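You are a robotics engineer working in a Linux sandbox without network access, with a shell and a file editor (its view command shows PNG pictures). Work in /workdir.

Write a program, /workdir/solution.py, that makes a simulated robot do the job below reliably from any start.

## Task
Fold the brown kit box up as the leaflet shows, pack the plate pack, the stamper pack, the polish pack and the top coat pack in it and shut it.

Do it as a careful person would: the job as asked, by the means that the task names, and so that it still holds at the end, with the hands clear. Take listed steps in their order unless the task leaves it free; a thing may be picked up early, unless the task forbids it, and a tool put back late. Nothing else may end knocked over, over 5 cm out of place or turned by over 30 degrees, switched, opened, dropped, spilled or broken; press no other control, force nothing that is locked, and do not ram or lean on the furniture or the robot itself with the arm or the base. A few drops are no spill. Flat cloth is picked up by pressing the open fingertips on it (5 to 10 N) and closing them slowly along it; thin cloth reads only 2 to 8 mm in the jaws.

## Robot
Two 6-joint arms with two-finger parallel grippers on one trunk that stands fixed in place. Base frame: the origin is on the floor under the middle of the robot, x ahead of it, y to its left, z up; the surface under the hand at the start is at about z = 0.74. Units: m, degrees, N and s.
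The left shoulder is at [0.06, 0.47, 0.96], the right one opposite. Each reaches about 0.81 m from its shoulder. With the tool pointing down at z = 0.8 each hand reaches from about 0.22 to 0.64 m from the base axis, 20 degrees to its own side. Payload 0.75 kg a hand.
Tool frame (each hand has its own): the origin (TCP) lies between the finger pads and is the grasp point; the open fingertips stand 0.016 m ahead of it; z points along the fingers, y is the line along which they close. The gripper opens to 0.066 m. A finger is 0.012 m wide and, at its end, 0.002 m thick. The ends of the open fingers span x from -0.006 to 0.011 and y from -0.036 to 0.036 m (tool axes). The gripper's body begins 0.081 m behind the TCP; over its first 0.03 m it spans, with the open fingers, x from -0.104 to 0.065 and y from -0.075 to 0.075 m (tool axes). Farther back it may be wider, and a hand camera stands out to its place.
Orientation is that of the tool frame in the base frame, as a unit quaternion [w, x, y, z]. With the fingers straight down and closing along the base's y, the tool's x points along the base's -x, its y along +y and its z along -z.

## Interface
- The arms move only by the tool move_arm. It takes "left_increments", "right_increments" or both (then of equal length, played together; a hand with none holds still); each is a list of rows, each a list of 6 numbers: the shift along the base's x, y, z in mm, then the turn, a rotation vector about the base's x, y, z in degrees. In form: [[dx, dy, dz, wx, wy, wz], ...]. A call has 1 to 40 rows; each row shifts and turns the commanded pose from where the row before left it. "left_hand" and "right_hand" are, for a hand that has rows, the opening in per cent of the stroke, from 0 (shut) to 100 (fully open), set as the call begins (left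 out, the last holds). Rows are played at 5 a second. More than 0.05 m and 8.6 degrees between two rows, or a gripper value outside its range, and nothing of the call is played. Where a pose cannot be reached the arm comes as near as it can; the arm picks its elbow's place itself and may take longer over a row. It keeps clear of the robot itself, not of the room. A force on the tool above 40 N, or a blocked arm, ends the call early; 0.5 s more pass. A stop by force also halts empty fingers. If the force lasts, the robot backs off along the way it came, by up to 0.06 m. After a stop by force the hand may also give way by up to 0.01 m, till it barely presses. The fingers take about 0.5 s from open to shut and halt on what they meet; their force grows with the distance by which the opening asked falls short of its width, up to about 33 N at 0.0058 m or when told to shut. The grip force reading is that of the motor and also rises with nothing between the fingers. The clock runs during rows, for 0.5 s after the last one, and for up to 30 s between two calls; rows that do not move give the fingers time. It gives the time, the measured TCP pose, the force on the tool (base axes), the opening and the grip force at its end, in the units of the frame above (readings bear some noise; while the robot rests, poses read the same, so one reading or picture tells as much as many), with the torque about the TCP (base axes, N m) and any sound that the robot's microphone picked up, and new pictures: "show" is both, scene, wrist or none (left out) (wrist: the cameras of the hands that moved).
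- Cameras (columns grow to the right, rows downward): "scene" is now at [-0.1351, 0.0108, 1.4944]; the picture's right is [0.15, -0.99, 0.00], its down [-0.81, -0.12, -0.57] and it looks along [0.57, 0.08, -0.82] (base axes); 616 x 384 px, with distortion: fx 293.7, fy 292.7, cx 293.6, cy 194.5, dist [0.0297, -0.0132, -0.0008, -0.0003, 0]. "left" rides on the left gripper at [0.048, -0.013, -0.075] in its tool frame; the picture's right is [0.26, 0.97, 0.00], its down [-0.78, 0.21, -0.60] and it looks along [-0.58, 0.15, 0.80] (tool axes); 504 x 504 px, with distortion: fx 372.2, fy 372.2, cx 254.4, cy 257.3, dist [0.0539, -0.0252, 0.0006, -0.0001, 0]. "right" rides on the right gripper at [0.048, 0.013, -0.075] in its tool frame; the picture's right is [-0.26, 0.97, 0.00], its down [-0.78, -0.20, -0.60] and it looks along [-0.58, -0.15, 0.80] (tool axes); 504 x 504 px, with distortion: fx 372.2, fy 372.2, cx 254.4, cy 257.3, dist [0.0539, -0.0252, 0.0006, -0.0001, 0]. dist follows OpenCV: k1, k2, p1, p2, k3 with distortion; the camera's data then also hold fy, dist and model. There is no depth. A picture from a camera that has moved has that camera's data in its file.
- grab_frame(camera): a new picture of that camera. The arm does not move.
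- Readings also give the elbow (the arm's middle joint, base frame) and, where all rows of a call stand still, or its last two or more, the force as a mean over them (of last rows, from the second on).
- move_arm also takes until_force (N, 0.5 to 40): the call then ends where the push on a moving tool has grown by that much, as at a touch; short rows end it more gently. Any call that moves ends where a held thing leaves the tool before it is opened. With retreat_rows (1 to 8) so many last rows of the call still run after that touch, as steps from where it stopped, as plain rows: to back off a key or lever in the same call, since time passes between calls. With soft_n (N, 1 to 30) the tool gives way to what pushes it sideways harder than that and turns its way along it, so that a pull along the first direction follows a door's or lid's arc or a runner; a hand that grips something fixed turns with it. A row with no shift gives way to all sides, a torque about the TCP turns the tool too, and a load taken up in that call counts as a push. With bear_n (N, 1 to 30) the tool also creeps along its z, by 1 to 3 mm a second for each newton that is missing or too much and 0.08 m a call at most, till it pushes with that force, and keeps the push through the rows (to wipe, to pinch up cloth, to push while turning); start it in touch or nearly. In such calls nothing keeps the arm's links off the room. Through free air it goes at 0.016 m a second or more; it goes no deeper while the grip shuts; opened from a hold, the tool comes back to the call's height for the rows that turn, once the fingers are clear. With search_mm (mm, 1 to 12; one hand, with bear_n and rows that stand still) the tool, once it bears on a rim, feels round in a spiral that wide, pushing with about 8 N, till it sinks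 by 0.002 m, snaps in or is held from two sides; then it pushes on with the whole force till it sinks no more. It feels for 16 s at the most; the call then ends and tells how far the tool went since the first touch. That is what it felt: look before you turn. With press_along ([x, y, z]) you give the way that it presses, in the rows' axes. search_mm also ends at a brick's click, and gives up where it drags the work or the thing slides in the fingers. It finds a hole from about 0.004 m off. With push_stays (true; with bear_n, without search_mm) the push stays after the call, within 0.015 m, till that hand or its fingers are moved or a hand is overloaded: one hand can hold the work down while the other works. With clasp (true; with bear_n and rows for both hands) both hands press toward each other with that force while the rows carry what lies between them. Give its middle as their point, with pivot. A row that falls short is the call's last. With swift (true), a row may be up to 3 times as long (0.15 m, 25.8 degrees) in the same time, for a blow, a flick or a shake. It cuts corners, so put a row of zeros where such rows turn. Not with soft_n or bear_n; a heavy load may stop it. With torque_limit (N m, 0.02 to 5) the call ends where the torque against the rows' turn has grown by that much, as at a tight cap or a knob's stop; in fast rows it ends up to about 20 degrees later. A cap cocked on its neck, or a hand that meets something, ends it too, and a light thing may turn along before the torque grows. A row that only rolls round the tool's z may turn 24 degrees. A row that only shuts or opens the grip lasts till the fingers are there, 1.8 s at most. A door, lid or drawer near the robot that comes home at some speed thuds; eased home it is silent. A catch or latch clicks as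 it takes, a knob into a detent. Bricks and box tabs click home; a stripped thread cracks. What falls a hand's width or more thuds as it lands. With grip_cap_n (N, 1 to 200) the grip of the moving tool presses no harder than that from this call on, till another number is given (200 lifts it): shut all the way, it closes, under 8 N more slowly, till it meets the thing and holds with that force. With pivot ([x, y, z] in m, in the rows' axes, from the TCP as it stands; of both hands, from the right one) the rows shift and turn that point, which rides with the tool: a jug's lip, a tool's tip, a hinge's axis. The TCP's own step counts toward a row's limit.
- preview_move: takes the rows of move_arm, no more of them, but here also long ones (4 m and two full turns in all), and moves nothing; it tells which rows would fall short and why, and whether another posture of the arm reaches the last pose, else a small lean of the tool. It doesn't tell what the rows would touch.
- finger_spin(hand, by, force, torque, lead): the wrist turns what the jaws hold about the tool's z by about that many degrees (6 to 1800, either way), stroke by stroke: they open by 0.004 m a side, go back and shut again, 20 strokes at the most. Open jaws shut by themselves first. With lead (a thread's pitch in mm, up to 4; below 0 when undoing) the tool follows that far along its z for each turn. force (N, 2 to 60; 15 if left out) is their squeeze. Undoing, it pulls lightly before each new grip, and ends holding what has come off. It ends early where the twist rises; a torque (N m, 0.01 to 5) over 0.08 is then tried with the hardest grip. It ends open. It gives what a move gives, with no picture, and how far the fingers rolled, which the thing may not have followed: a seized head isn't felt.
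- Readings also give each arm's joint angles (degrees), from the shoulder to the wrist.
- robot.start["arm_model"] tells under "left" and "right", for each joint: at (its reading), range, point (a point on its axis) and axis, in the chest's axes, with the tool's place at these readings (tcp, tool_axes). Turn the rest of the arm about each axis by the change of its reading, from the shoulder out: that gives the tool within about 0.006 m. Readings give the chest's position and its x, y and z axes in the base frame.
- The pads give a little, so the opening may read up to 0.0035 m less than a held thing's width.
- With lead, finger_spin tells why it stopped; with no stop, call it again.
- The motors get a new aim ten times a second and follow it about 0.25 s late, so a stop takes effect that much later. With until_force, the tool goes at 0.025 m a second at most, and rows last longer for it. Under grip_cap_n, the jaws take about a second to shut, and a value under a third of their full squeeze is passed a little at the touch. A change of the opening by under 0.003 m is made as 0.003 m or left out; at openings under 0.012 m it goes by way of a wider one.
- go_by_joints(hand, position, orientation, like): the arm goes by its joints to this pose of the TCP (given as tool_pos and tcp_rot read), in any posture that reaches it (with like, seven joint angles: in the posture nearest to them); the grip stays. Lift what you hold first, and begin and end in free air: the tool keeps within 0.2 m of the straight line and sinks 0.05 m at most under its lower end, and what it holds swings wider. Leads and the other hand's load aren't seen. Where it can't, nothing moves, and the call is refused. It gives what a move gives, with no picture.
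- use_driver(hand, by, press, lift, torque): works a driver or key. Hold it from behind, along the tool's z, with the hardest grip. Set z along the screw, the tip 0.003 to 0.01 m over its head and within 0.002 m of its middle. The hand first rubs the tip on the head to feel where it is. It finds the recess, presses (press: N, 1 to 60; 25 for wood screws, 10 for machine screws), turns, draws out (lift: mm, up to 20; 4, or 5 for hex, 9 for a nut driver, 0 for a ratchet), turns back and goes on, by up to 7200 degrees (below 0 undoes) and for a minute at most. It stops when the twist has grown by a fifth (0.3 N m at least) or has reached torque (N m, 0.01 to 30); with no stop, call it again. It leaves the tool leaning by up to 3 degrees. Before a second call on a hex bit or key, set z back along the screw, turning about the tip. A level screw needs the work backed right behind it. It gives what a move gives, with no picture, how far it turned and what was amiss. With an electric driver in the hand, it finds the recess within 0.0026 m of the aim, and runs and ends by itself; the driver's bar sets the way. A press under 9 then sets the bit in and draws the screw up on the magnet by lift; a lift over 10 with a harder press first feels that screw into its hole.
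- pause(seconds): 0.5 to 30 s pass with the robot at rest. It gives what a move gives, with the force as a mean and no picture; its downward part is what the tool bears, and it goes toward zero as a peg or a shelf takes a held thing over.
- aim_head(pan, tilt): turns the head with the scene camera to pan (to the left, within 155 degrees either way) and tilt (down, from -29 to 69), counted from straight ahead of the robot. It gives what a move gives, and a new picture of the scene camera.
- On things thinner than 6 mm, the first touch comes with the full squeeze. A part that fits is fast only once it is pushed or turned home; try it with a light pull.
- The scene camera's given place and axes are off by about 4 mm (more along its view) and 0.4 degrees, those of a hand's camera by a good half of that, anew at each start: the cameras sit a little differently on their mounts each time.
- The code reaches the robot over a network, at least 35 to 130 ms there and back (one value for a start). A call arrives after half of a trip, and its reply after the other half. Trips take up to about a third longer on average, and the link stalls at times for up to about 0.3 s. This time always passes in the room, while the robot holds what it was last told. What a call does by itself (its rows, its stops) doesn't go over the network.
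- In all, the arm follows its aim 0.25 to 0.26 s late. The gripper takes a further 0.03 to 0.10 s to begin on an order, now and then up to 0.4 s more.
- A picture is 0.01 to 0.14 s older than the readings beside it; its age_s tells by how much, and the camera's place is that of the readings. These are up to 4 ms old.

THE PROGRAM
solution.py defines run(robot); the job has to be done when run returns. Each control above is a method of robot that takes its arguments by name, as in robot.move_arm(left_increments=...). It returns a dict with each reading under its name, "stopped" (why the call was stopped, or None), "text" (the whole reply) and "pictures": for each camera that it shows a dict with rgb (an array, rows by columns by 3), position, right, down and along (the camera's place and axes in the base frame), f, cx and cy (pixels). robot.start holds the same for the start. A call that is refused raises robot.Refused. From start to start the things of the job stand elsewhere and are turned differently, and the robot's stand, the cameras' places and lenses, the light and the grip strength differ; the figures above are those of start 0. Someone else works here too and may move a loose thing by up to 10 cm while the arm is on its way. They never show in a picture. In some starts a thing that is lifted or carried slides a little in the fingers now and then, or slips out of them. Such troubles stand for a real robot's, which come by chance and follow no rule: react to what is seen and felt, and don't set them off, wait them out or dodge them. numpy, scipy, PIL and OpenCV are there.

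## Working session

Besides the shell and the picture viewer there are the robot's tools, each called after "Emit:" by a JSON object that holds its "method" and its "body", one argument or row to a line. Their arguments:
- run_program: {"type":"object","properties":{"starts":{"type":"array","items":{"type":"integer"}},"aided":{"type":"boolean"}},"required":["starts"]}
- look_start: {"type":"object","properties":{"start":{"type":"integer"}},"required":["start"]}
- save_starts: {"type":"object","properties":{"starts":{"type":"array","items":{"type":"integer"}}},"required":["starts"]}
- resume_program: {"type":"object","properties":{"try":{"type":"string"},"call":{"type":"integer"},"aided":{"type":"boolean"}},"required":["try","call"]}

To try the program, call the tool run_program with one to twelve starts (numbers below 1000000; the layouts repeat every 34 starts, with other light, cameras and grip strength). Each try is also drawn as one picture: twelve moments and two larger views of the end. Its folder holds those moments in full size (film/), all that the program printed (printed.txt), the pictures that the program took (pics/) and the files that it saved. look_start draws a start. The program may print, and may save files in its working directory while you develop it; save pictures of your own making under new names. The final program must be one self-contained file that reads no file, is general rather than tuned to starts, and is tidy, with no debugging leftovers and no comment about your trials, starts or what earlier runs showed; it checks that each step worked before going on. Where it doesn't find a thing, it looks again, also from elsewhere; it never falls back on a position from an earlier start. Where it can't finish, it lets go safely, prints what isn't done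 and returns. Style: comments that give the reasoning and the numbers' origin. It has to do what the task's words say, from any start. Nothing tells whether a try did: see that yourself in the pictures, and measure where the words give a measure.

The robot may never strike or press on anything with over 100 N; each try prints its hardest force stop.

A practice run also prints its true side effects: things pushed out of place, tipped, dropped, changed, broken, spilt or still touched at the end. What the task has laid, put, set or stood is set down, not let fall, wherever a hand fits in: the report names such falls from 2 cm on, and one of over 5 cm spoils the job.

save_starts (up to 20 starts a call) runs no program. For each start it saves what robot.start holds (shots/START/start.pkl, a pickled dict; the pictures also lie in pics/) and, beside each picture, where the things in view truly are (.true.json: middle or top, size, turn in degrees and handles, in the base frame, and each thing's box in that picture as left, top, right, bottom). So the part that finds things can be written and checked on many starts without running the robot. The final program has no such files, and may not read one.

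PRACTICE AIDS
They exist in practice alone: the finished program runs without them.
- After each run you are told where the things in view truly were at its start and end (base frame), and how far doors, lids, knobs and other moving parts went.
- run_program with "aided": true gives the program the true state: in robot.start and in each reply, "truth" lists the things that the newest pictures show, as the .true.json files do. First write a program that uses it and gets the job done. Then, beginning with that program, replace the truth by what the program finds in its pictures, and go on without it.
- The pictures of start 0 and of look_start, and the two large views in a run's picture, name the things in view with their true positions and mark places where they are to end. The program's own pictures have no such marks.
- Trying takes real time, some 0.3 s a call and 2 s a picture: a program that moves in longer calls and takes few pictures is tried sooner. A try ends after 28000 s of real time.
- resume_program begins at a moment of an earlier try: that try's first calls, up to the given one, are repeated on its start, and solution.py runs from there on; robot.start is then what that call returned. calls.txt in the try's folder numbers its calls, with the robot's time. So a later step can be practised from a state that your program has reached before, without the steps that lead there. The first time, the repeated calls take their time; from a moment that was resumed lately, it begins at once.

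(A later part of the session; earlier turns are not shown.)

View /workdir/v/a.png

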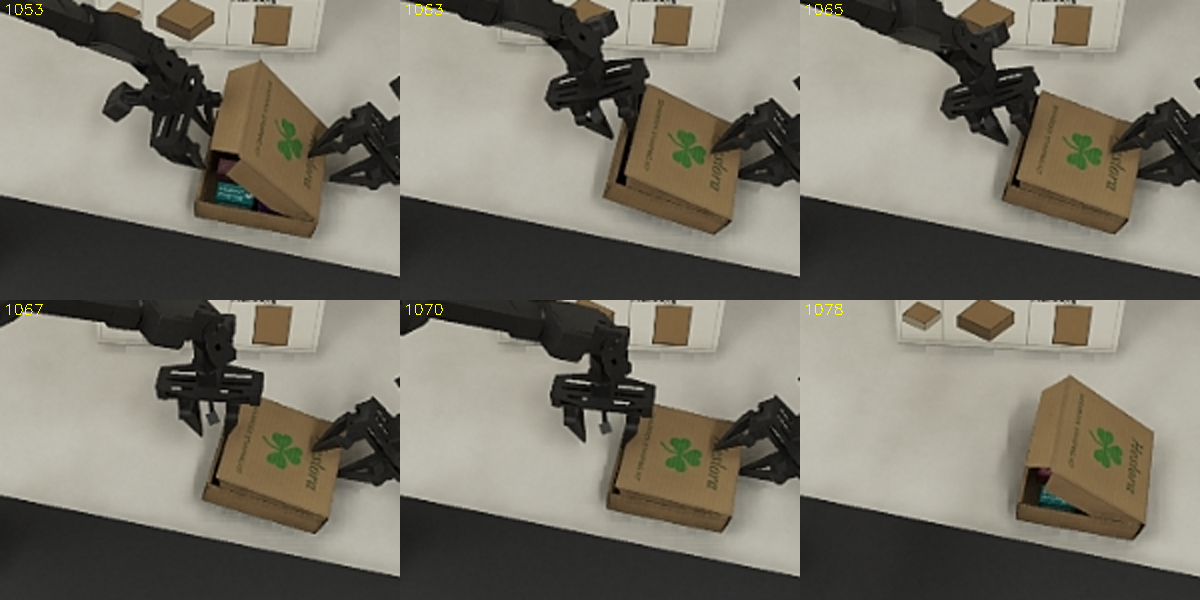

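```bash
cd /workdir && wc -l src/*.py && cat b.sh e.sh o.sh
```

```text
    91 src/1kin.py
   196 src/2mot.py
    79 src/3box.py
   326 src/4see.py
   351 src/5hand.py
   328 src/6fold.py
   221 src/7pack.py
    64 src/8truth.py
    15 src/9a.py
     6 src/9b.py
    21 src/9c.py
    38 src/9d.py
    16 src/9e.py
    43 src/e1.py
    46 src/e2.py
    52 src/e3.py
    53 src/e4.py
    21 src/e5.py
    32 src/kin0.py
    85 src/mot0.py
   234 src/old5hand.py
   170 src/old6fold.py
   264 src/old6fold2.py
    45 src/old7pack.py
    82 src/old8truth.py
    67 src/vis0.py
  2946 total
# sh b.sh main.py [state.pkl]
cat src/1kin.py src/2mot.py src/3box.py src/4see.py src/5hand.py src/6fold.py src/7pack.py src/8truth.py $1 > solution.py
if [ -n "$2" ]; then python3 -c "
import pickle,base64,zlib,sys
b=open('$2','rb').read(); print('BLOB=',base64.b64encode(zlib.compress(b)),file=open('solution.py','a')); print('resume at call',pickle.loads(b)['calls'])"; fi
python3 -m py_compile solution.py
# sh e.sh : troubles and step times of the newest batch
for d in $(find runs -mindepth 1 -maxdepth 1 -newer solution.py | sort); do echo "== $d $(grep SAVE $d/out.txt | awk '{printf "%s:%s ",substr($4,1,1) substr($4,index($4,"_")+1,1),$2}')"; grep -E -B${1:-0} 'STUCK|Stopped|moved\?|limit' $d/out.txt | cut -c1-150; grep -v '^$' $d/printed.txt | tail -3 | cut -c1-200; done
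# sh o.sh [lines] : last lines of each try of the newest batch (folders newer than solution.py)
for d in $(find runs -mindepth 1 -maxdepth 1 -newer solution.py | sort); do echo "== $d $(wc -l < $d/out.txt)"; tail -${1:-200} $d/out.txt | cut -c1-170; grep -v '^$' $d/printed.txt | tail -3 | cut -c1-200; done
```

```bash
cd /workdir && cat src/1kin.py src/2mot.py
```

```text
import copy
import re

import cv2
import numpy as np
from scipy.linalg import block_diag
from scipy.ndimage import map_coordinates
from scipy.optimize import least_squares
from scipy.spatial import ConvexHull
from scipy.spatial.transform import Rotation

rad, deg, norm = np.radians, np.degrees, np.linalg.norm
U, V, Z = np.eye(3)
TABLE = 0.74
SIDE = {'left': 1.0, 'right': -1.0}


def turn(vector):
    return Rotation.from_rotvec(vector).as_matrix()


def turn_between(start, end):
    return Rotation.from_matrix(end @ start.T).as_rotvec()


def unit(vector):
    return np.asarray(vector, float) / norm(vector)


def frame(along, camera_side):
    """Tool axes with the fingers along one direction and the camera toward another."""
    z = unit(along)
    x = unit(camera_side - z * (camera_side @ z))
    return np.c_[x, np.cross(z, x), z]


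# ---------------------------------------------------------------- arm geometry
# Link lengths and joint ranges are those of robot.start['arm_model'].
UPPER_ARM = np.array([0.05955, 0, 0.3])
FOREARM, WRIST_TO_TCP = 0.3, 0.1998
LINK_TO_TOOL = turn(V * np.pi / 2)
# The joints' ranges less a margin, which also keeps off the stretched elbow
# and the straight wrist, where the robot's own solver would leave our path.
LOWEST, HIGHEST = rad([-170, -100, 24, -170, 10, -172]), rad([170, 68, 175, 170, 124, 172])


def shoulder(side):
    return np.array([0.06, 0.47 * side, 0.96])


def chain(side, q):
    """TCP place and axes, and each joint's place and axis."""
    waist = turn(Z * -side * q[0])
    upper = waist @ turn(V * q[1])
    fore = upper @ turn(V * (q[2] - np.pi / 2))
    rolled = fore @ turn(U * -side * q[3])
    bent = rolled @ turn(V * q[4])
    top = shoulder(side)
    elbow = top + upper @ UPPER_ARM
    wrist = elbow + fore[:, 0] * FOREARM
    axes = [-side * Z, waist[:, 1], waist[:, 1], -side * fore[:, 0], rolled[:, 1], -side * bent[:, 0]]
    return (wrist + bent[:, 0] * WRIST_TO_TCP, bent @ turn(U * -side * q[5]) @ LINK_TO_TOOL,
            np.array([top, top, elbow, wrist, wrist, wrist]), np.array(axes))


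def forward(side, q):
    return chain(side, q)[:2]


def jacobian(side, q, spot=np.zeros(3)):
    """Turn (rows 0-2) and shift (rows 3-5) of a spot on the tool for each joint."""
    place, axes, points, lines = chain(side, q)
    return np.vstack([lines.T, np.cross(lines, place + axes @ spot - points).T])


def inverse(side, place, axes):
    """Joint angles with the elbow up and the wrist bent down; None if out of reach."""
    to_wrist = place - axes[:, 2] * WRIST_TO_TCP - shoulder(side)
    span, upper = norm(to_wrist), norm(UPPER_ARM)
    if not 0.1 < span < upper + FOREARM:
        return None
    crank = np.arctan2(UPPER_ARM[0], UPPER_ARM[2])
    heading = np.arctan2(to_wrist[1], to_wrist[0])
    lean = (np.arctan2(norm(to_wrist[:2]), to_wrist[2]) - crank
            - np.arccos((upper ** 2 + span ** 2 - FOREARM ** 2) / (2 * upper * span)))
    bend = np.pi + crank - np.arccos((upper ** 2 + FOREARM ** 2 - span ** 2) / (2 * upper * FOREARM))
    rest = (turn(Z * heading) @ turn(V * (lean + bend - np.pi / 2))).T @ axes @ LINK_TO_TOOL.T
    return np.array([-side * heading, lean, bend, -side * np.arctan2(rest[1, 0], -rest[2, 0]),
                     np.arccos(np.clip(rest[0, 0], -1, 1)), -side * np.arctan2(rest[0, 1], rest[0, 2])])


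# ---------------------------------------------------------------- motion
# The joints are springs (N m/rad, from torque readings against deflection)
# with a dead band of friction, and they hang below their command.
STIFFNESS = np.array([43, 265, 227, 10.4, 37.1, 10.4])
STROKE = 0.066
FINGERTIP = np.array([0.0025, 0, 0.016])
ROW_TIME, ROW_SHIFT, ROW_TURN, ROWS_A_CALL = 0.2, 0.048, rad(8.4), 40


class Stuck(Exception):
    """The job cannot go on."""


class Hand:
    """One arm. Its joints truly stand at their readings plus `offset`."""

    def __init__(self, name, reply):
        self.name, self.side = name, SIDE[name]
        self.offset = np.zeros(6)
        self.shift = np.zeros(3)        # of the arm's base
        self.mount = np.zeros(3)        # of its camera, in tool axes
        self.sag = np.zeros(6)          # what the joints hang by beyond `hanging`
        self.heading = np.zeros(6)      # which side of its dead band each joint is on
        self.push, self.give = np.zeros(3), np.zeros(6)
        self.spot = FINGERTIP           # the point of the tool that paths are given for
        self.read(reply)
        self.goal = self.q.copy()
        self.order = self.q - self.hanging(self.q)
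        # At the start the command stands a centimetre above the tool, straight down.
        self.command = (np.array(reply[name + '_tool_pos']) + 0.01 * Z, frame(-Z, -U))

    def read(self, reply):
        """The joint readings are rounded; the finer tool pose sharpens them."""
        rounded = rad(np.delete(reply[self.name + '_joint angles'], 2))
        axes = Rotation.from_quat(np.roll(reply[self.name + '_tcp_rot'], -1)).as_matrix()
        place, seen = forward(self.side, rounded)
        noise = np.repeat([0.002, 0.0001], 3)
        error = np.r_[turn_between(seen, axes), reply[self.name + '_tool_pos'] - place] / noise
        slope = jacobian(self.side, rounded) / noise[:, None]
        self.q = rounded + np.linalg.solve(slope.T @ slope + np.eye(6) / 0.0006 ** 2, slope.T @ error)
        self.gap, self.force = reply[self.name + '_finger_gap'], norm(reply[self.name + '_contact_force'])

    def reach(self, q):
        return norm((chain(self.side, q)[2][3] - shoulder(self.side))[:2])

    def hanging(self, q):
        """Sag and friction are fits of the readings against the commands, by how far out the wrist stands."""
        return self.sag + rad([0, 3.2 * self.reach(q) - 0.1, 0.85 - 1.2 * self.reach(q), 0, 0, 0])

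    def dead_band(self, q):
        return rad([0.2, 0.14 + 1.3 * self.reach(q), 0.55, 0, 0, 0])

    def pose(self, q=None):
        place, axes = forward(self.side, (self.q if q is None else q) + self.offset)
        return place + self.shift + axes @ self.spot, axes

    def joints_for(self, place, axes):
        q = inverse(self.side, place - self.shift - axes @ self.spot, axes)
        if q is None or np.any(q - self.offset < LOWEST) or np.any(q - self.offset > HIGHEST):
            return None
        return q - self.offset

    def give_way(self, waist=False):
        """Let the soft joints stay as they are bent, so that across the fingers the spot exerts just the push."""
        bent = self.q - self.goal
        self.give = np.array([bent[0] if waist else self.give[0], 0, 0, bent[3], bent[4], 0])

    def command_for(self, q, push):
        """The pose to order so that the joints come to q and the spot exerts `push`."""
        self.heading = np.clip(self.heading + (q - self.goal) / rad(0.08), -1, 1)
        self.goal = q
        load = jacobian(self.side, q + self.offset, self.spot)[3:].T @ push / STIFFNESS
        self.order = q + self.dead_band(q) * self.heading - self.hanging(q) + load + self.give
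        return forward(self.side, self.order)


def rows_between(start, end, shift, angle):
    return max(1, int(np.ceil(max(norm(end[0] - start[0]) / shift, norm(turn_between(start[1], end[1])) / angle))))


def between(start, end, share):
    return start[0] + (end[0] - start[0]) * share, turn(turn_between(start[1], end[1]) * share) @ start[1]


class Rig:
    """Both arms, moved along paths of true poses."""

    def __init__(self, robot):
        self.robot = robot
        self.hands = {name: Hand(name, robot.start) for name in SIDE}
        self.calls = 0  #D

    def take(self, reply):
        self.calls += 1  #D
        self.reply = reply
        for hand in self.hands.values():
            hand.read(reply)
        log_reply(self, reply)  #D
        return reply

    def picture(self, camera):
        self.calls += 1  #D
        reply = self.robot.grab_frame(camera=camera)
        log_truth(reply)  #D
        return reply['pictures'][camera]

    def wait(self, seconds):
        while seconds > 0:
            self.take(self.robot.pause(seconds=float(np.clip(seconds, 0.5, 30))))
            seconds -= 30

    def send(self, orders, options):
        """Turn commanded poses into rows and play them."""
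        while orders:
            rows = {hand.name + '_increments': [] for hand in orders[0]}
            for order in orders[:ROWS_A_CALL]:
                for hand, aim in order.items():
                    rows[hand.name + '_increments'].append(list(np.r_[(aim[0] - hand.command[0]) * 1000,
                                                                      deg(turn_between(hand.command[1], aim[1]))]))
                    hand.command = aim
            reply, done = self.take(self.robot.move_arm(**rows, **options)), ROWS_A_CALL
            stopped = reply['stopped'] or ('out of reach' if 'out of reach' in reply['text'] else '')
            if 'left the tool' in stopped:
                # Card that lay against both fingers counts as held, and may well leave one of them.
                done = int(re.search(r'row (\d+)', stopped).group(1))
                aims = {hand: orders[done - 1].get(hand, hand.command) for hand in self.hands.values()}
                self.rebase()
                self.send([{hand: between(hand.command, aim, share) for hand, aim in aims.items()} for share in (0.5, 1)], {})
            elif stopped:
                self.rebase()
                for hand in self.hands.values():
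                    hand.goal, hand.push = hand.q.copy(), np.zeros(3)
                raise Stuck('the arm fell short (%s)' % stopped)
            orders = orders[done:]

    def rebase(self):
        """After a stop the robot has changed both arms' commands; this sets them outright to where they stand."""
        for hand in self.hands.values():
            hand.command = place, axes = forward(hand.side, hand.q - hand.hanging(hand.q))
            self.take(self.robot.go_by_joints(hand=hand.name, position=list(place), like=list(self.reply[hand.name + '_joint angles']),
                                              orientation=list(np.roll(Rotation.from_matrix(axes).as_quat(), 1))))

    def play(self, tracks, push=None, opening=None, rest=1, free=True, ramp=3, **options):
        """Play one list of joint angles for each hand, all of one length."""
        before = {hand: (hand.goal, hand.push) for hand in tracks}
        for hand in tracks:
            hand.push = np.array((push or {}).get(hand, np.zeros(3)), float)
            hand.give = hand.give * hand.push.any()
        count, orders = len(next(iter(tracks.values()))), [{hand: hand.command for hand in tracks}]
        for i in range(count):
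            share, last = min(1, (i + 1) / min(count, ramp)), orders[-1]
            aims = {hand: hand.command_for(track[i], before[hand][1] * (1 - share) + hand.push * share)
                    for hand, track in tracks.items()}
            parts = max(rows_between(last[hand], aim, ROW_SHIFT, ROW_TURN) for hand, aim in aims.items())
            orders += [{hand: between(last[hand], aim, (k + 1) / parts) for hand, aim in aims.items()}
                       for k in range(parts)]
        for hand, gap in (opening or {}).items():
            options[hand.name + '_hand'] = float(np.clip(100 * gap / STROKE, 0, 100))
        self.send(orders[1:] + orders[-1:] * rest, options)
        if free:
            for hand in tracks:
                moved = np.ptp([before[hand][0], *tracks[hand]], axis=0) > hand.dead_band(hand.q) * 0.7
                hand.sag = hand.sag + 0.6 * moved * (hand.q - hand.goal)

    def move(self, paths, speed=0.1, spin=35, **options):
        """Straight lines through each hand's list of poses, the hands in step."""
        last = {hand: hand.pose(hand.goal) for hand in paths}
        tracks = {hand: [] for hand in paths}
        for i in range(max(map(len, paths.values()))):
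            aims = {hand: path[min(i, len(path) - 1)] for hand, path in paths.items()}
            count = max(rows_between(last[hand], aim, speed * ROW_TIME, rad(spin) * ROW_TIME)
                        for hand, aim in aims.items())
            for hand, aim in aims.items():
                tracks[hand] += [hand.joints_for(*between(last[hand], aim, (k + 1) / count)) for k in range(count)]
                if any(q is None for q in tracks[hand]):
                    raise Stuck('the %s hand cannot reach %s' % (hand.name, aim[0].round(3)))
            last = aims
        self.play(tracks, **options)

    def swing(self, aims, **options):
        """Through free air by the joints, which cannot run into a joint's stop."""
        ends = {hand: hand.joints_for(*aim) for hand, aim in aims.items()}
        for hand, end in ends.items():
            if end is None:
                raise Stuck('the %s hand cannot reach %s' % (hand.name, aims[hand][0].round(3)))
        count = max(max(rows_between(hand.pose(hand.goal), aims[hand], 0.035, rad(7)),
                        int(np.abs(end - hand.goal).max() / rad(7.5))) for hand, end in ends.items())
        self.play({hand: np.linspace(hand.goal, end, count + 1)[1:] for hand, end in ends.items()}, **options)

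    def settle(self, hand, pose, within=0.002, **options):
        """Go to a pose in free air. The joints' friction lets a miss be mended only by coming again."""
        self.move({hand: [pose]}, **options)
        for _ in range(2):
            if norm(hand.pose()[0] - pose[0]) > within:
                self.move({hand: [(pose[0] + 0.008 * Z, pose[1]), pose]}, speed=0.03)
```

```bash
cd /workdir && cat src/3box.py src/4see.py
```

```text
# ---------------------------------------------------------------- the box
# The box's own frame, in mm: u toward the side that is far from the robot, v toward
# the lid, z up, from the middle of the base. It is mirrored with the layout, so
# one set of moves serves whichever way the lid points.
CARD = 1.5


def both_halves(half):
    return half + [(-u, v) for u, v in reversed(half)]


# name: (parent, a point on the crease, direction from the crease out, outline when flat)
PANELS = {
    'base': (None, (0, 0), U, both_halves([(91, -94.6), (91, 94.6)])),
    'front': ('base', (0, -94.6), -V, both_halves([(93, -94.6), (93, -146.7)])),
    'top': ('front', (0, -146.7), -V, both_halves([(89.3, -146.7), (89.3, -151.4)])),
    'inner': ('top', (0, -151.4), -V, both_halves([(89.3, -151.4), (86.3, -201)])),
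    'back': ('base', (0, 94.6), V, both_halves([(91, 94.6), (91, 146.7)])),
    'lid': ('back', (0, 146.7), V, both_halves([(87.5, 146.7), (87.5, 328.7)])),
    'flap': ('lid', (0, 328.7), V, both_halves([(85, 328.7), (72, 373)])),
}
for _end, _sign in (('far', 1), ('near', -1)):
    for _name, _parent, _crease, _out, _outline in (
            ('side', 'base', (91, 0), U, [(91, -92.1), (143.2, -92.1), (143.2, 92.1), (91, 92.1)]),
            ('front ear', _end + ' side', (117, -92.1), -V,
             [(93.5, -92.1), (93.5, -151), (132, -151), (141.7, -131), (141.7, -92.1)]),
            ('back ear', _end + ' side', (117, 92.1), V,
             [(93.5, 92.1), (93.5, 148), (132, 148), (141.7, 129), (141.7, 92.1)]),
            ('wing', 'lid', (87.5, 240), U,
             [(87.5, 151.5), (103, 157), (117, 173), (130, 200), (130, 308), (87.5, 325.4)])):
        PANELS[_end + ' ' + _name] = (_parent, (_sign * _crease[0], _crease[1]), _out * [_sign, 1, 1],
                                      [(_sign * u, v) for u, v in _outline])


def fold(out, angle):
    """The turn that lifts the direction `out` toward z by an angle in degrees."""
    return (np.eye(3) + np.sin(rad(angle)) * (np.outer(Z, out) - np.outer(out, Z))
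            + (np.cos(rad(angle)) - 1) * (np.outer(out, out) + np.outer(Z, Z)))


class Box:
    def __init__(self, x, y, yaw, mirror):
        """yaw turns the robot's x into u; mirror is +1 with the lid to the left."""
        self.x, self.y, self.yaw, self.mirror = x, y, yaw, mirror
        self.angle = {name: 0.0 for name in PANELS if name != 'base'}

    @property
    def axes(self):
        return turn(Z * self.yaw) * [1, self.mirror, 1]

    def world(self, point):
        return np.asarray(point) / 1000 @ self.axes.T + [self.x, self.y, TABLE]

    def local(self, place):
        return (place - [self.x, self.y, TABLE]) @ self.axes * 1000

    def pose(self, point, along, camera_side):
        return self.world(point), frame(self.axes @ along, self.axes @ camera_side)

    def placing(self, name, angles=None):
        """Matrix and shift that carry a panel from its flat place to where it is now."""
        parent, crease, out, _ = PANELS[name]
        if parent is None:
            return np.eye(3), np.zeros(3)
        matrix, shift = self.placing(parent, angles)
        own = fold(out, (angles or {}).get(name, self.angle[name]))
        crease = np.r_[crease, CARD / 2]
        return matrix @ own, shift + matrix @ (crease - own @ crease)

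    def on(self, name, flat, angles=None):
        matrix, shift = self.placing(name, angles)
        return np.asarray(flat) @ matrix.T + shift


def carried_by(name):
    """A panel and all that hang on it."""
    return [name] + [panel for child in PANELS if PANELS[child][0] == name for panel in carried_by(child)]


# ---------------------------------------------------------------- seeing
CARD_WARMTH = 0.41      # log(red / blue) of the card less that of the table, in any light


class View:
    """A picture, and the camera's place and axes as far as they are known."""

    def __init__(self, picture):
        self.place = np.array(picture['position'])
        self.axes = np.array([picture[key] for key in ('right', 'down', 'along')]).T
        self.focal, self.centre = np.array([picture['f'], picture['fy']]), np.array([picture['cx'], picture['cy']])
        self.lens = np.array(picture['dist'], float)
        self.rgb = cv2.GaussianBlur(picture['rgb'].astype(np.float32), (0, 0), 0.8) + 3
        self.level = self.rgb.mean(axis=2)
        self.warmth = np.log(self.rgb[..., 0] / self.rgb[..., 2])

    def nudged(self, error, pivot):
        """The same picture from a camera turned about a pivot and shifted."""
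        other, matrix = copy.copy(self), turn(error[:3])
        other.place, other.axes = pivot + matrix @ (self.place - pivot) + error[3:], matrix @ self.axes
        return other

    def project(self, places):
        seen = (places - self.place) @ self.axes
        x, y = np.moveaxis(np.clip(seen[..., :2] / np.maximum(seen[..., 2:], 0.005), -1.3, 1.3), -1, 0)
        k1, k2, p1, p2, _ = self.lens
        r2 = x * x + y * y
        scale = 1 + k1 * r2 + k2 * r2 * r2
        return self.centre + self.focal * np.stack([x * scale + 2 * p1 * x * y + p2 * (r2 + 2 * x * x),
                                                    y * scale + 2 * p2 * x * y + p1 * (r2 + 2 * y * y)], -1)

    def rays(self, pixels):
        flat = cv2.undistortPoints(((pixels - self.centre) / self.focal).reshape(-1, 1, 2), np.eye(3), self.lens)
        return np.c_[flat[:, 0], np.ones(len(flat))] @ self.axes.T

    def inside(self, pixels, margin=2):
        return np.all((pixels > margin) & (pixels < np.array(self.level.shape[::-1]) - 1 - margin), axis=-1)


def sample(image, pixels):
    return map_coordinates(image, [pixels[..., 1], pixels[..., 0]], order=1, mode='nearest')


def rim_of(outline, step=4.0):
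    """Points along a convex outline, each with its edge's direction and outward normal."""
    corners = np.c_[outline, np.zeros(len(outline))]
    rows = []
    for start, end in zip(corners, np.roll(corners, -1, axis=0)):
        count, along = int(norm(end - start) / step), unit(end - start)
        out = np.cross(along, Z) * np.sign(np.cross(along, Z) @ (start - corners.mean(axis=0)))
        rows += [(start + (end - start) * (k + 0.5) / count, along, out) for k in range(count)]
    return np.array(rows)


RIMS = {name: rim_of(panel[3]) for name, panel in PANELS.items()}
HULLS = {name: ConvexHull(panel[3]).equations for name, panel in PANELS.items()}


def meets(box, origin, rays, names=PANELS, margin=0.0):
    """For each ray, how many of its lengths off it first meets one of the panels."""
    origin, rays = box.local(origin), rays @ box.axes * 1000
    first = np.full(len(rays), np.inf)
    for name in names:
        matrix, shift = box.placing(name)
        start, way = (origin - shift) @ matrix, rays @ matrix
        far = (CARD / 2 - start[2]) / (way[:, 2] + 1e-12)
        flat = start[:2] + way[:, :2] * far[:, None]
        hit = (far > 0) & np.all(flat @ HULLS[name][:, :2].T + HULLS[name][:, 2] < margin, axis=1)
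        first = np.where(hit, np.minimum(first, far), first)
    return first


def silhouette(box, view, skip=()):
    """The rim points that stand against the table: {panel: flat points}, and their normals in the picture."""
    points, normals, beyond = {}, [], []
    for name in PANELS:
        matrix, shift = box.placing(name)
        rim = RIMS[name] @ matrix.T
        sight = rim[:, 0] + shift - box.local(view.place)
        across = np.cross(sight, rim[:, 1])
        across *= (np.sign(np.sum(across * rim[:, 2], axis=1)) / norm(across, axis=1))[:, None]
        # Of the card's two faces, the one whose edge lies farther out makes the outline.
        flat = RIMS[name][:, 0] + np.outer(across @ matrix[:, 2] > 0, Z * CARD)
        places = flat @ matrix.T + shift
        pixels = view.project(box.world(places))
        along = view.project(box.world(places + rim[:, 1])) - pixels
        normal = along[:, ::-1] * [1, -1] / (norm(along, axis=1)[:, None] + 1e-9)
        normal *= np.sign(np.sum(normal * (view.project(box.world(places + across)) - pixels), axis=1))[:, None]
        keep = view.inside(pixels) & (name not in skip)
        points[name] = flat[keep]
        normals.append(normal[keep])
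        beyond.append((places + across * norm(sight, axis=1)[:, None] * 4 / view.focal[0])[keep])
    free = np.isinf(meets(box, view.place, box.world(np.vstack(beyond)) - view.place, margin=1.5))
    parts = np.split(free, np.cumsum([len(part) for part in points.values()]))
    return {name: flat[part] for (name, flat), part in zip(points.items(), parts)}, np.vstack(normals)[free]


def card_edges(view, pixels, normals, reach):
    """How far along each normal card gives way to table, and whether it does."""
    steps = np.arange(-reach - 4, reach + 4.1, 0.5)
    lines = pixels[:, None] + steps[:, None] * normals[:, None]
    warmth, level = sample(view.warmth, lines), sample(view.level, lines)
    drop = warmth[:, 2:-10] - warmth[:, 10:-2]
    # The table is half as bright again as the card; the black arms are far darker than either.
    ratio = level[:, 12:] / level[:, :-12]
    slope = (warmth[:, 4:-8] - warmth[:, 8:-4]) * ((drop > 0.45 * CARD_WARMTH) & (ratio > 0.8) & (ratio < 3.2)
                                                   & view.inside(lines[:, 6:-6]))
    steps = steps[6:-6]
    best = np.argmax(slope * (1 - 0.4 * np.abs(steps) / reach), axis=1)
    near = slope * (np.abs(steps - steps[best][:, None]) < 1.6)
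    found = (near.max(axis=1, initial=0) > 0) & (np.abs(steps[best]) < reach)
    return (near ** 2 @ steps) / (np.sum(near ** 2, axis=1) + 1e-9), found


class Fit:
    """Lays the model's outline on a picture by moving the camera, the box and its creases.

    `doubt` is the covariance of the camera's turn and shift and of the box's x, y and yaw;
    `creases` gives the deviation in degrees of those creases that may have moved.
    """

    def __init__(self, view, box, doubt, creases, reach, skip=()):
        prior = block_diag(doubt, np.diag(np.square(list(creases.values()), dtype=float)))
        root = np.linalg.cholesky(prior)

        def state(x):
            values, moved = root @ x, copy.deepcopy(box)
            moved.x, moved.y, moved.yaw = np.array([box.x, box.y, box.yaw]) + values[6:9]
            for name, change in zip(creases, values[9:]):
                moved.angle[name] += change
            return view.nudged(values[:6], view.place), moved

        def outline(x, points):
            seen, moved = state(x)
            return seen.project(moved.world(np.vstack([moved.on(name, flat) for name, flat in points.items()])))

        x, weight = np.zeros(len(prior)), np.eye(len(prior))
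        self.count, self.share = 0, 0.0
        for span in [r for r in (60, 60, 40, 40, 28, 20, 14, 9, 6) if r <= reach] + [4, 3, 3]:
            points, normals = silhouette(state(x)[1], state(x)[0], skip)
            pixels = outline(x, points)
            misses, found = card_edges(view, pixels, normals, span)
            if found.sum() < 8:
                self.count = 0
                break
            slope = np.stack([np.sum((outline(x + 1e-4 * step, points) - pixels) * normals, axis=1)[found] / 1e-4
                              for step in np.eye(len(x))], axis=1)
            change, noise = np.zeros(len(x)), max(0.7, span / 6)
            for _ in range(8):
                left = misses[found] - slope @ change
                # Neighbouring points share their errors, so six count as one.
                trust = 1 / (noise ** 2 + left ** 2) / 6
                weight = slope.T @ (slope * trust[:, None]) + np.eye(len(x))
                change = np.linalg.solve(weight, slope.T @ (trust * misses[found]) - x)
            x = x + change
            self.count, self.share = int(np.sum(np.abs(left) < 1.5)), np.sum(np.abs(left) < 1.5) / len(found)
        self.view, self.box = state(x)
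        self.change, self.strain = (root @ x)[:9], norm(x)
        self.doubt = (root @ np.linalg.inv(weight) @ root.T)[:9, :9]


class Survey:
    """Where the box, the cameras and the arms truly are, with one covariance for all.

    The state holds the box's x, y and yaw, the scene camera's turn and shift, and for each
    arm its joint offsets, the shift of its base and that of its camera on the mount.
    """
    BOX, SCENE, ARM = slice(0, 3), slice(3, 9), {'left': slice(9, 21), 'right': slice(21, 33)}

    def __init__(self, rig, box):
        self.rig, self.box = rig, box
        self.scene = np.zeros(6)
        arm = np.r_[rad([0.8, 0.8, 0.8, 3, 3, 3]), [0.012] * 3, 0.0015, 0.0015, 0.003]
        self.doubt = np.diag(np.r_[0.01, 0.01, 0.05, [rad(0.45)] * 3, [0.004] * 3, arm, arm] ** 2)

    def loosen(self, shift, yaw):
        """The box may have moved by so many mm and degrees."""
        self.doubt[self.BOX, self.BOX] += np.diag([shift / 1000, shift / 1000, rad(yaw)]) ** 2

    def view(self, camera, picture):
        """The picture from the camera's true place, and how that place hangs on the state."""
        view, slope = View(picture), np.zeros((9, len(self.doubt)))
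        slope[6:, self.BOX] = np.eye(3)
        if camera == 'scene':
            slope[:6, self.SCENE] = np.eye(6)
            return view.nudged(self.scene, view.place), slope
        hand = self.rig.hands[camera]
        (read, read_axes), (place, axes) = forward(hand.side, hand.q), forward(hand.side, hand.q + hand.offset)
        slope[:6, self.ARM[camera]] = np.c_[jacobian(hand.side, hand.q + hand.offset, (view.place - read) @ read_axes),
                                            np.vstack([np.zeros((3, 6)), np.c_[np.eye(3), axes]])]
        error = np.r_[turn_between(read_axes, axes), place + hand.shift + axes @ hand.mount - read]
        return view.nudged(error, read), slope

    def learn(self, slope, prior, change, posterior):
        gain = self.doubt @ slope.T @ np.linalg.inv(prior)
        self.doubt = self.doubt + gain @ (posterior - prior) @ gain.T
        step = gain @ change
        self.box.x, self.box.y, self.box.yaw = np.array([self.box.x, self.box.y, self.box.yaw]) + step[self.BOX]
        self.scene = self.scene + step[self.SCENE]
        for name, hand in self.rig.hands.items():
            offset, shift, mount = np.split(step[self.ARM[name]], [6, 9])
            hand.offset, hand.shift, hand.mount = hand.offset + offset, hand.shift + shift, hand.mount + mount

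    def see(self, camera, picture, creases=None, reach=14, skip=()):
        """Refine the state from a picture; None if the box isn't where it was expected."""
        view, slope = self.view(camera, picture)
        own = [rad(0.03)] * 3 + [0.0003] * 3 if camera == 'scene' else [rad(0.25)] * 3 + [0.0008] * 3
        prior = slope @ self.doubt @ slope.T + np.diag(np.r_[own, 1e-5, 1e-5, 1e-5] ** 2)
        folded = {name: 3.0 for name, angle in self.box.angle.items() if angle > 2 and name not in skip}
        fit = Fit(view, self.box, prior, {**folded, **(creases or {})}, reach, skip)
        log_fit(self, camera, fit)  #D
        if fit.count < 30 or fit.strain > 7:
            return None
        self.learn(slope, prior, fit.change, fit.doubt)
        self.box.angle.update({name: fit.box.angle[name] for name in creases or ()})
        return fit

    def touched(self, hand, height):
        """The fingertip rests on something so many mm above the table."""
        place, axes = hand.pose()
        slope = np.zeros((1, len(self.doubt)))
        slope[0, self.ARM[hand.name]] = np.r_[jacobian(hand.side, hand.q + hand.offset, hand.spot)[5], Z, 0, 0, 0]
        miss = TABLE + height / 1000 + 0.005 * abs(axes[2, 0]) - place[2]
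        prior = slope @ self.doubt @ slope.T
        share = prior / (prior + 0.001 ** 2)
        if abs(miss) < 3 * np.sqrt(prior[0, 0]) + 0.003:
            self.learn(slope, prior, share[0] * miss, prior * (1 - share))


def table_grid(step):
    """Places on the table's plane, in rows along x and columns along y."""
    x, y = np.meshgrid(np.arange(0.1, 0.85, step), np.arange(-0.75, 0.75, step), indexing='ij')
    return np.stack([x, y, np.full_like(x, TABLE)], axis=-1)


def table_colour(view):
    """The table fills most of the scene picture's middle, and is its brightest part."""
    colours = view.rgb[tuple(np.clip(view.project(table_grid(0.01)[25:45, 20:130]), 0, [615, 383]).astype(int).T[::-1])]
    colours = colours.reshape(-1, 3)
    level = colours.sum(axis=1)
    return np.median(colours[level > np.percentile(level, 60)], axis=0)


def cardness(view, white):
    """+1 on card, -1 on the table, 0 on what hides them."""
    tint = np.log(view.rgb / white)
    warmth, green = tint[..., 0] - tint[..., 2], tint[..., 1] - (tint[..., 0] + tint[..., 2]) / 2
    lit = view.level > 0.3 * white.mean()
    card = lit & (np.abs(warmth - 1.1 * CARD_WARMTH) < 0.22) & (np.abs(green) < 0.12)
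    table = (view.level > 0.5 * white.mean()) & (np.abs(warmth) < 0.18) & (np.abs(green) < 0.08)
    return card.astype(np.float32) - table


def search(view, white, box, yaws, bonus=0.0):
    """Where the box, folded as it is, best matches the scene picture: score, x, y, yaw.

    A bonus for its last known place keeps an arm that hides part of it from misleading the search.
    """
    step, half = 0.004, 100
    grid = table_grid(step)
    pixels = view.project(grid)
    seen = np.pad(sample(cardness(view, white), pixels) * view.inside(pixels), half)
    best = (-np.inf,)
    for yaw in yaws:
        trial, shape = copy.copy(box), np.zeros((2 * half + 1,) * 2, np.float32)
        trial.yaw = yaw
        for name, panel in PANELS.items():
            sight = trial.world(trial.on(name, np.c_[panel[3], np.zeros(len(panel[3]))])) - view.place
            shadow = view.place + sight * (TABLE - view.place[2]) / sight[:, 2:]
            cv2.fillPoly(shape, [np.round((shadow[:, 1::-1] - [box.y, box.x]) / step + half).astype(np.int32)], 1)
        # Card inside the outline and table in a band round it both count for a match.
        shape -= 2 * (cv2.dilate(shape, np.ones((9, 9))) - shape)
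        score = cv2.matchTemplate(seen, shape, cv2.TM_CCORR) / np.abs(shape).sum()
        score += bonus * (np.hypot(norm(grid[..., :2] - [box.x, box.y], axis=-1), 0.15 * (yaw - box.yaw)) < 0.012)
        at = np.unravel_index(score.argmax(), score.shape)
        best = max(best, (score[at], *grid[at][:2], yaw))
    return best


# The packs: length, width and height in mm, and the hue of their print in degrees.
PACKS = {'plate': ((125, 55, 18), 303), 'stamper': ((60, 32, 26), 212),
         'polish': ((70, 28, 26), 163), 'top coat': ((70, 28, 26), 0)}


def pack_corners(name, x, y, yaw):
    unit_box = np.array([(a, b, c) for c in (0, 1) for a, b in ((-0.5, -0.5), (0.5, -0.5), (0.5, 0.5), (-0.5, 0.5))])
    return unit_box * PACKS[name][0] / 1000 @ turn(Z * yaw).T + [x, y, TABLE]


def pack_pixels(view, white, name):
    """The largest patch of the pack's hue that lies over the table."""
    red, green, blue = np.moveaxis(np.log(view.rgb / white), -1, 0)
    colour = (red - green + 1.155j * ((red + green) / 2 - blue)) * np.exp(-1j * rad(PACKS[name][1]))
    mask = (np.abs(colour) > 0.3) & (np.abs(np.angle(colour)) < rad(24)) & (view.level > 0.16 * white.mean())
    mask = cv2.morphologyEx(mask.astype(np.uint8), cv2.MORPH_OPEN, np.ones((2, 2)))
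    # The white lettering splits the patch, so pieces a few pixels apart count as one.
    count, labels = cv2.connectedComponents(cv2.dilate(mask, np.ones((7, 7))))
    best = np.zeros((0, 2))
    for label in range(1, count):
        pixels = np.argwhere((labels == label) & (mask > 0))[:, ::-1] - 0.5
        ray = view.rays(pixels.mean(axis=0))[0]
        x, y, _ = view.place + ray * (TABLE + 0.012 - view.place[2]) / ray[2]
        if ray[2] < 0 and 0.15 < x < 0.85 and abs(y) < 0.75 and len(pixels) > len(best):
            best = pixels
    return best


def find_pack(view, white, name):
    """The x, y and yaw at which the pack's outline matches its patch, and the misfit in mm; or None."""
    pixels = pack_pixels(view, white, name)
    if len(pixels) < 25:
        return None
    ways = np.array([np.cos(rad(np.arange(0, 360, 10))), np.sin(rad(np.arange(0, 360, 10)))])
    extent = (pixels @ ways).max(axis=0)
    ray = view.rays(pixels.mean(axis=0))[0]
    far = (TABLE + 0.012 - view.place[2]) / ray[2]

    def misses(state):
        """Blur makes the patch a little larger or smaller all round; the last unknown is by how much."""
        return np.r_[(view.project(pack_corners(name, *state[:3])) @ ways).max(axis=0) + state[3] - extent, state[3]]

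    fit = min((least_squares(misses, [*(view.place + ray * far)[:2], yaw, 0], x_scale=[0.002, 0.002, 0.1, 1])
               for yaw in rad([0, 60, 120])), key=lambda result: result.cost)
    return fit.x[:3], 1000 * far / view.focal[0] * np.sqrt(np.mean(fit.fun ** 2))
```

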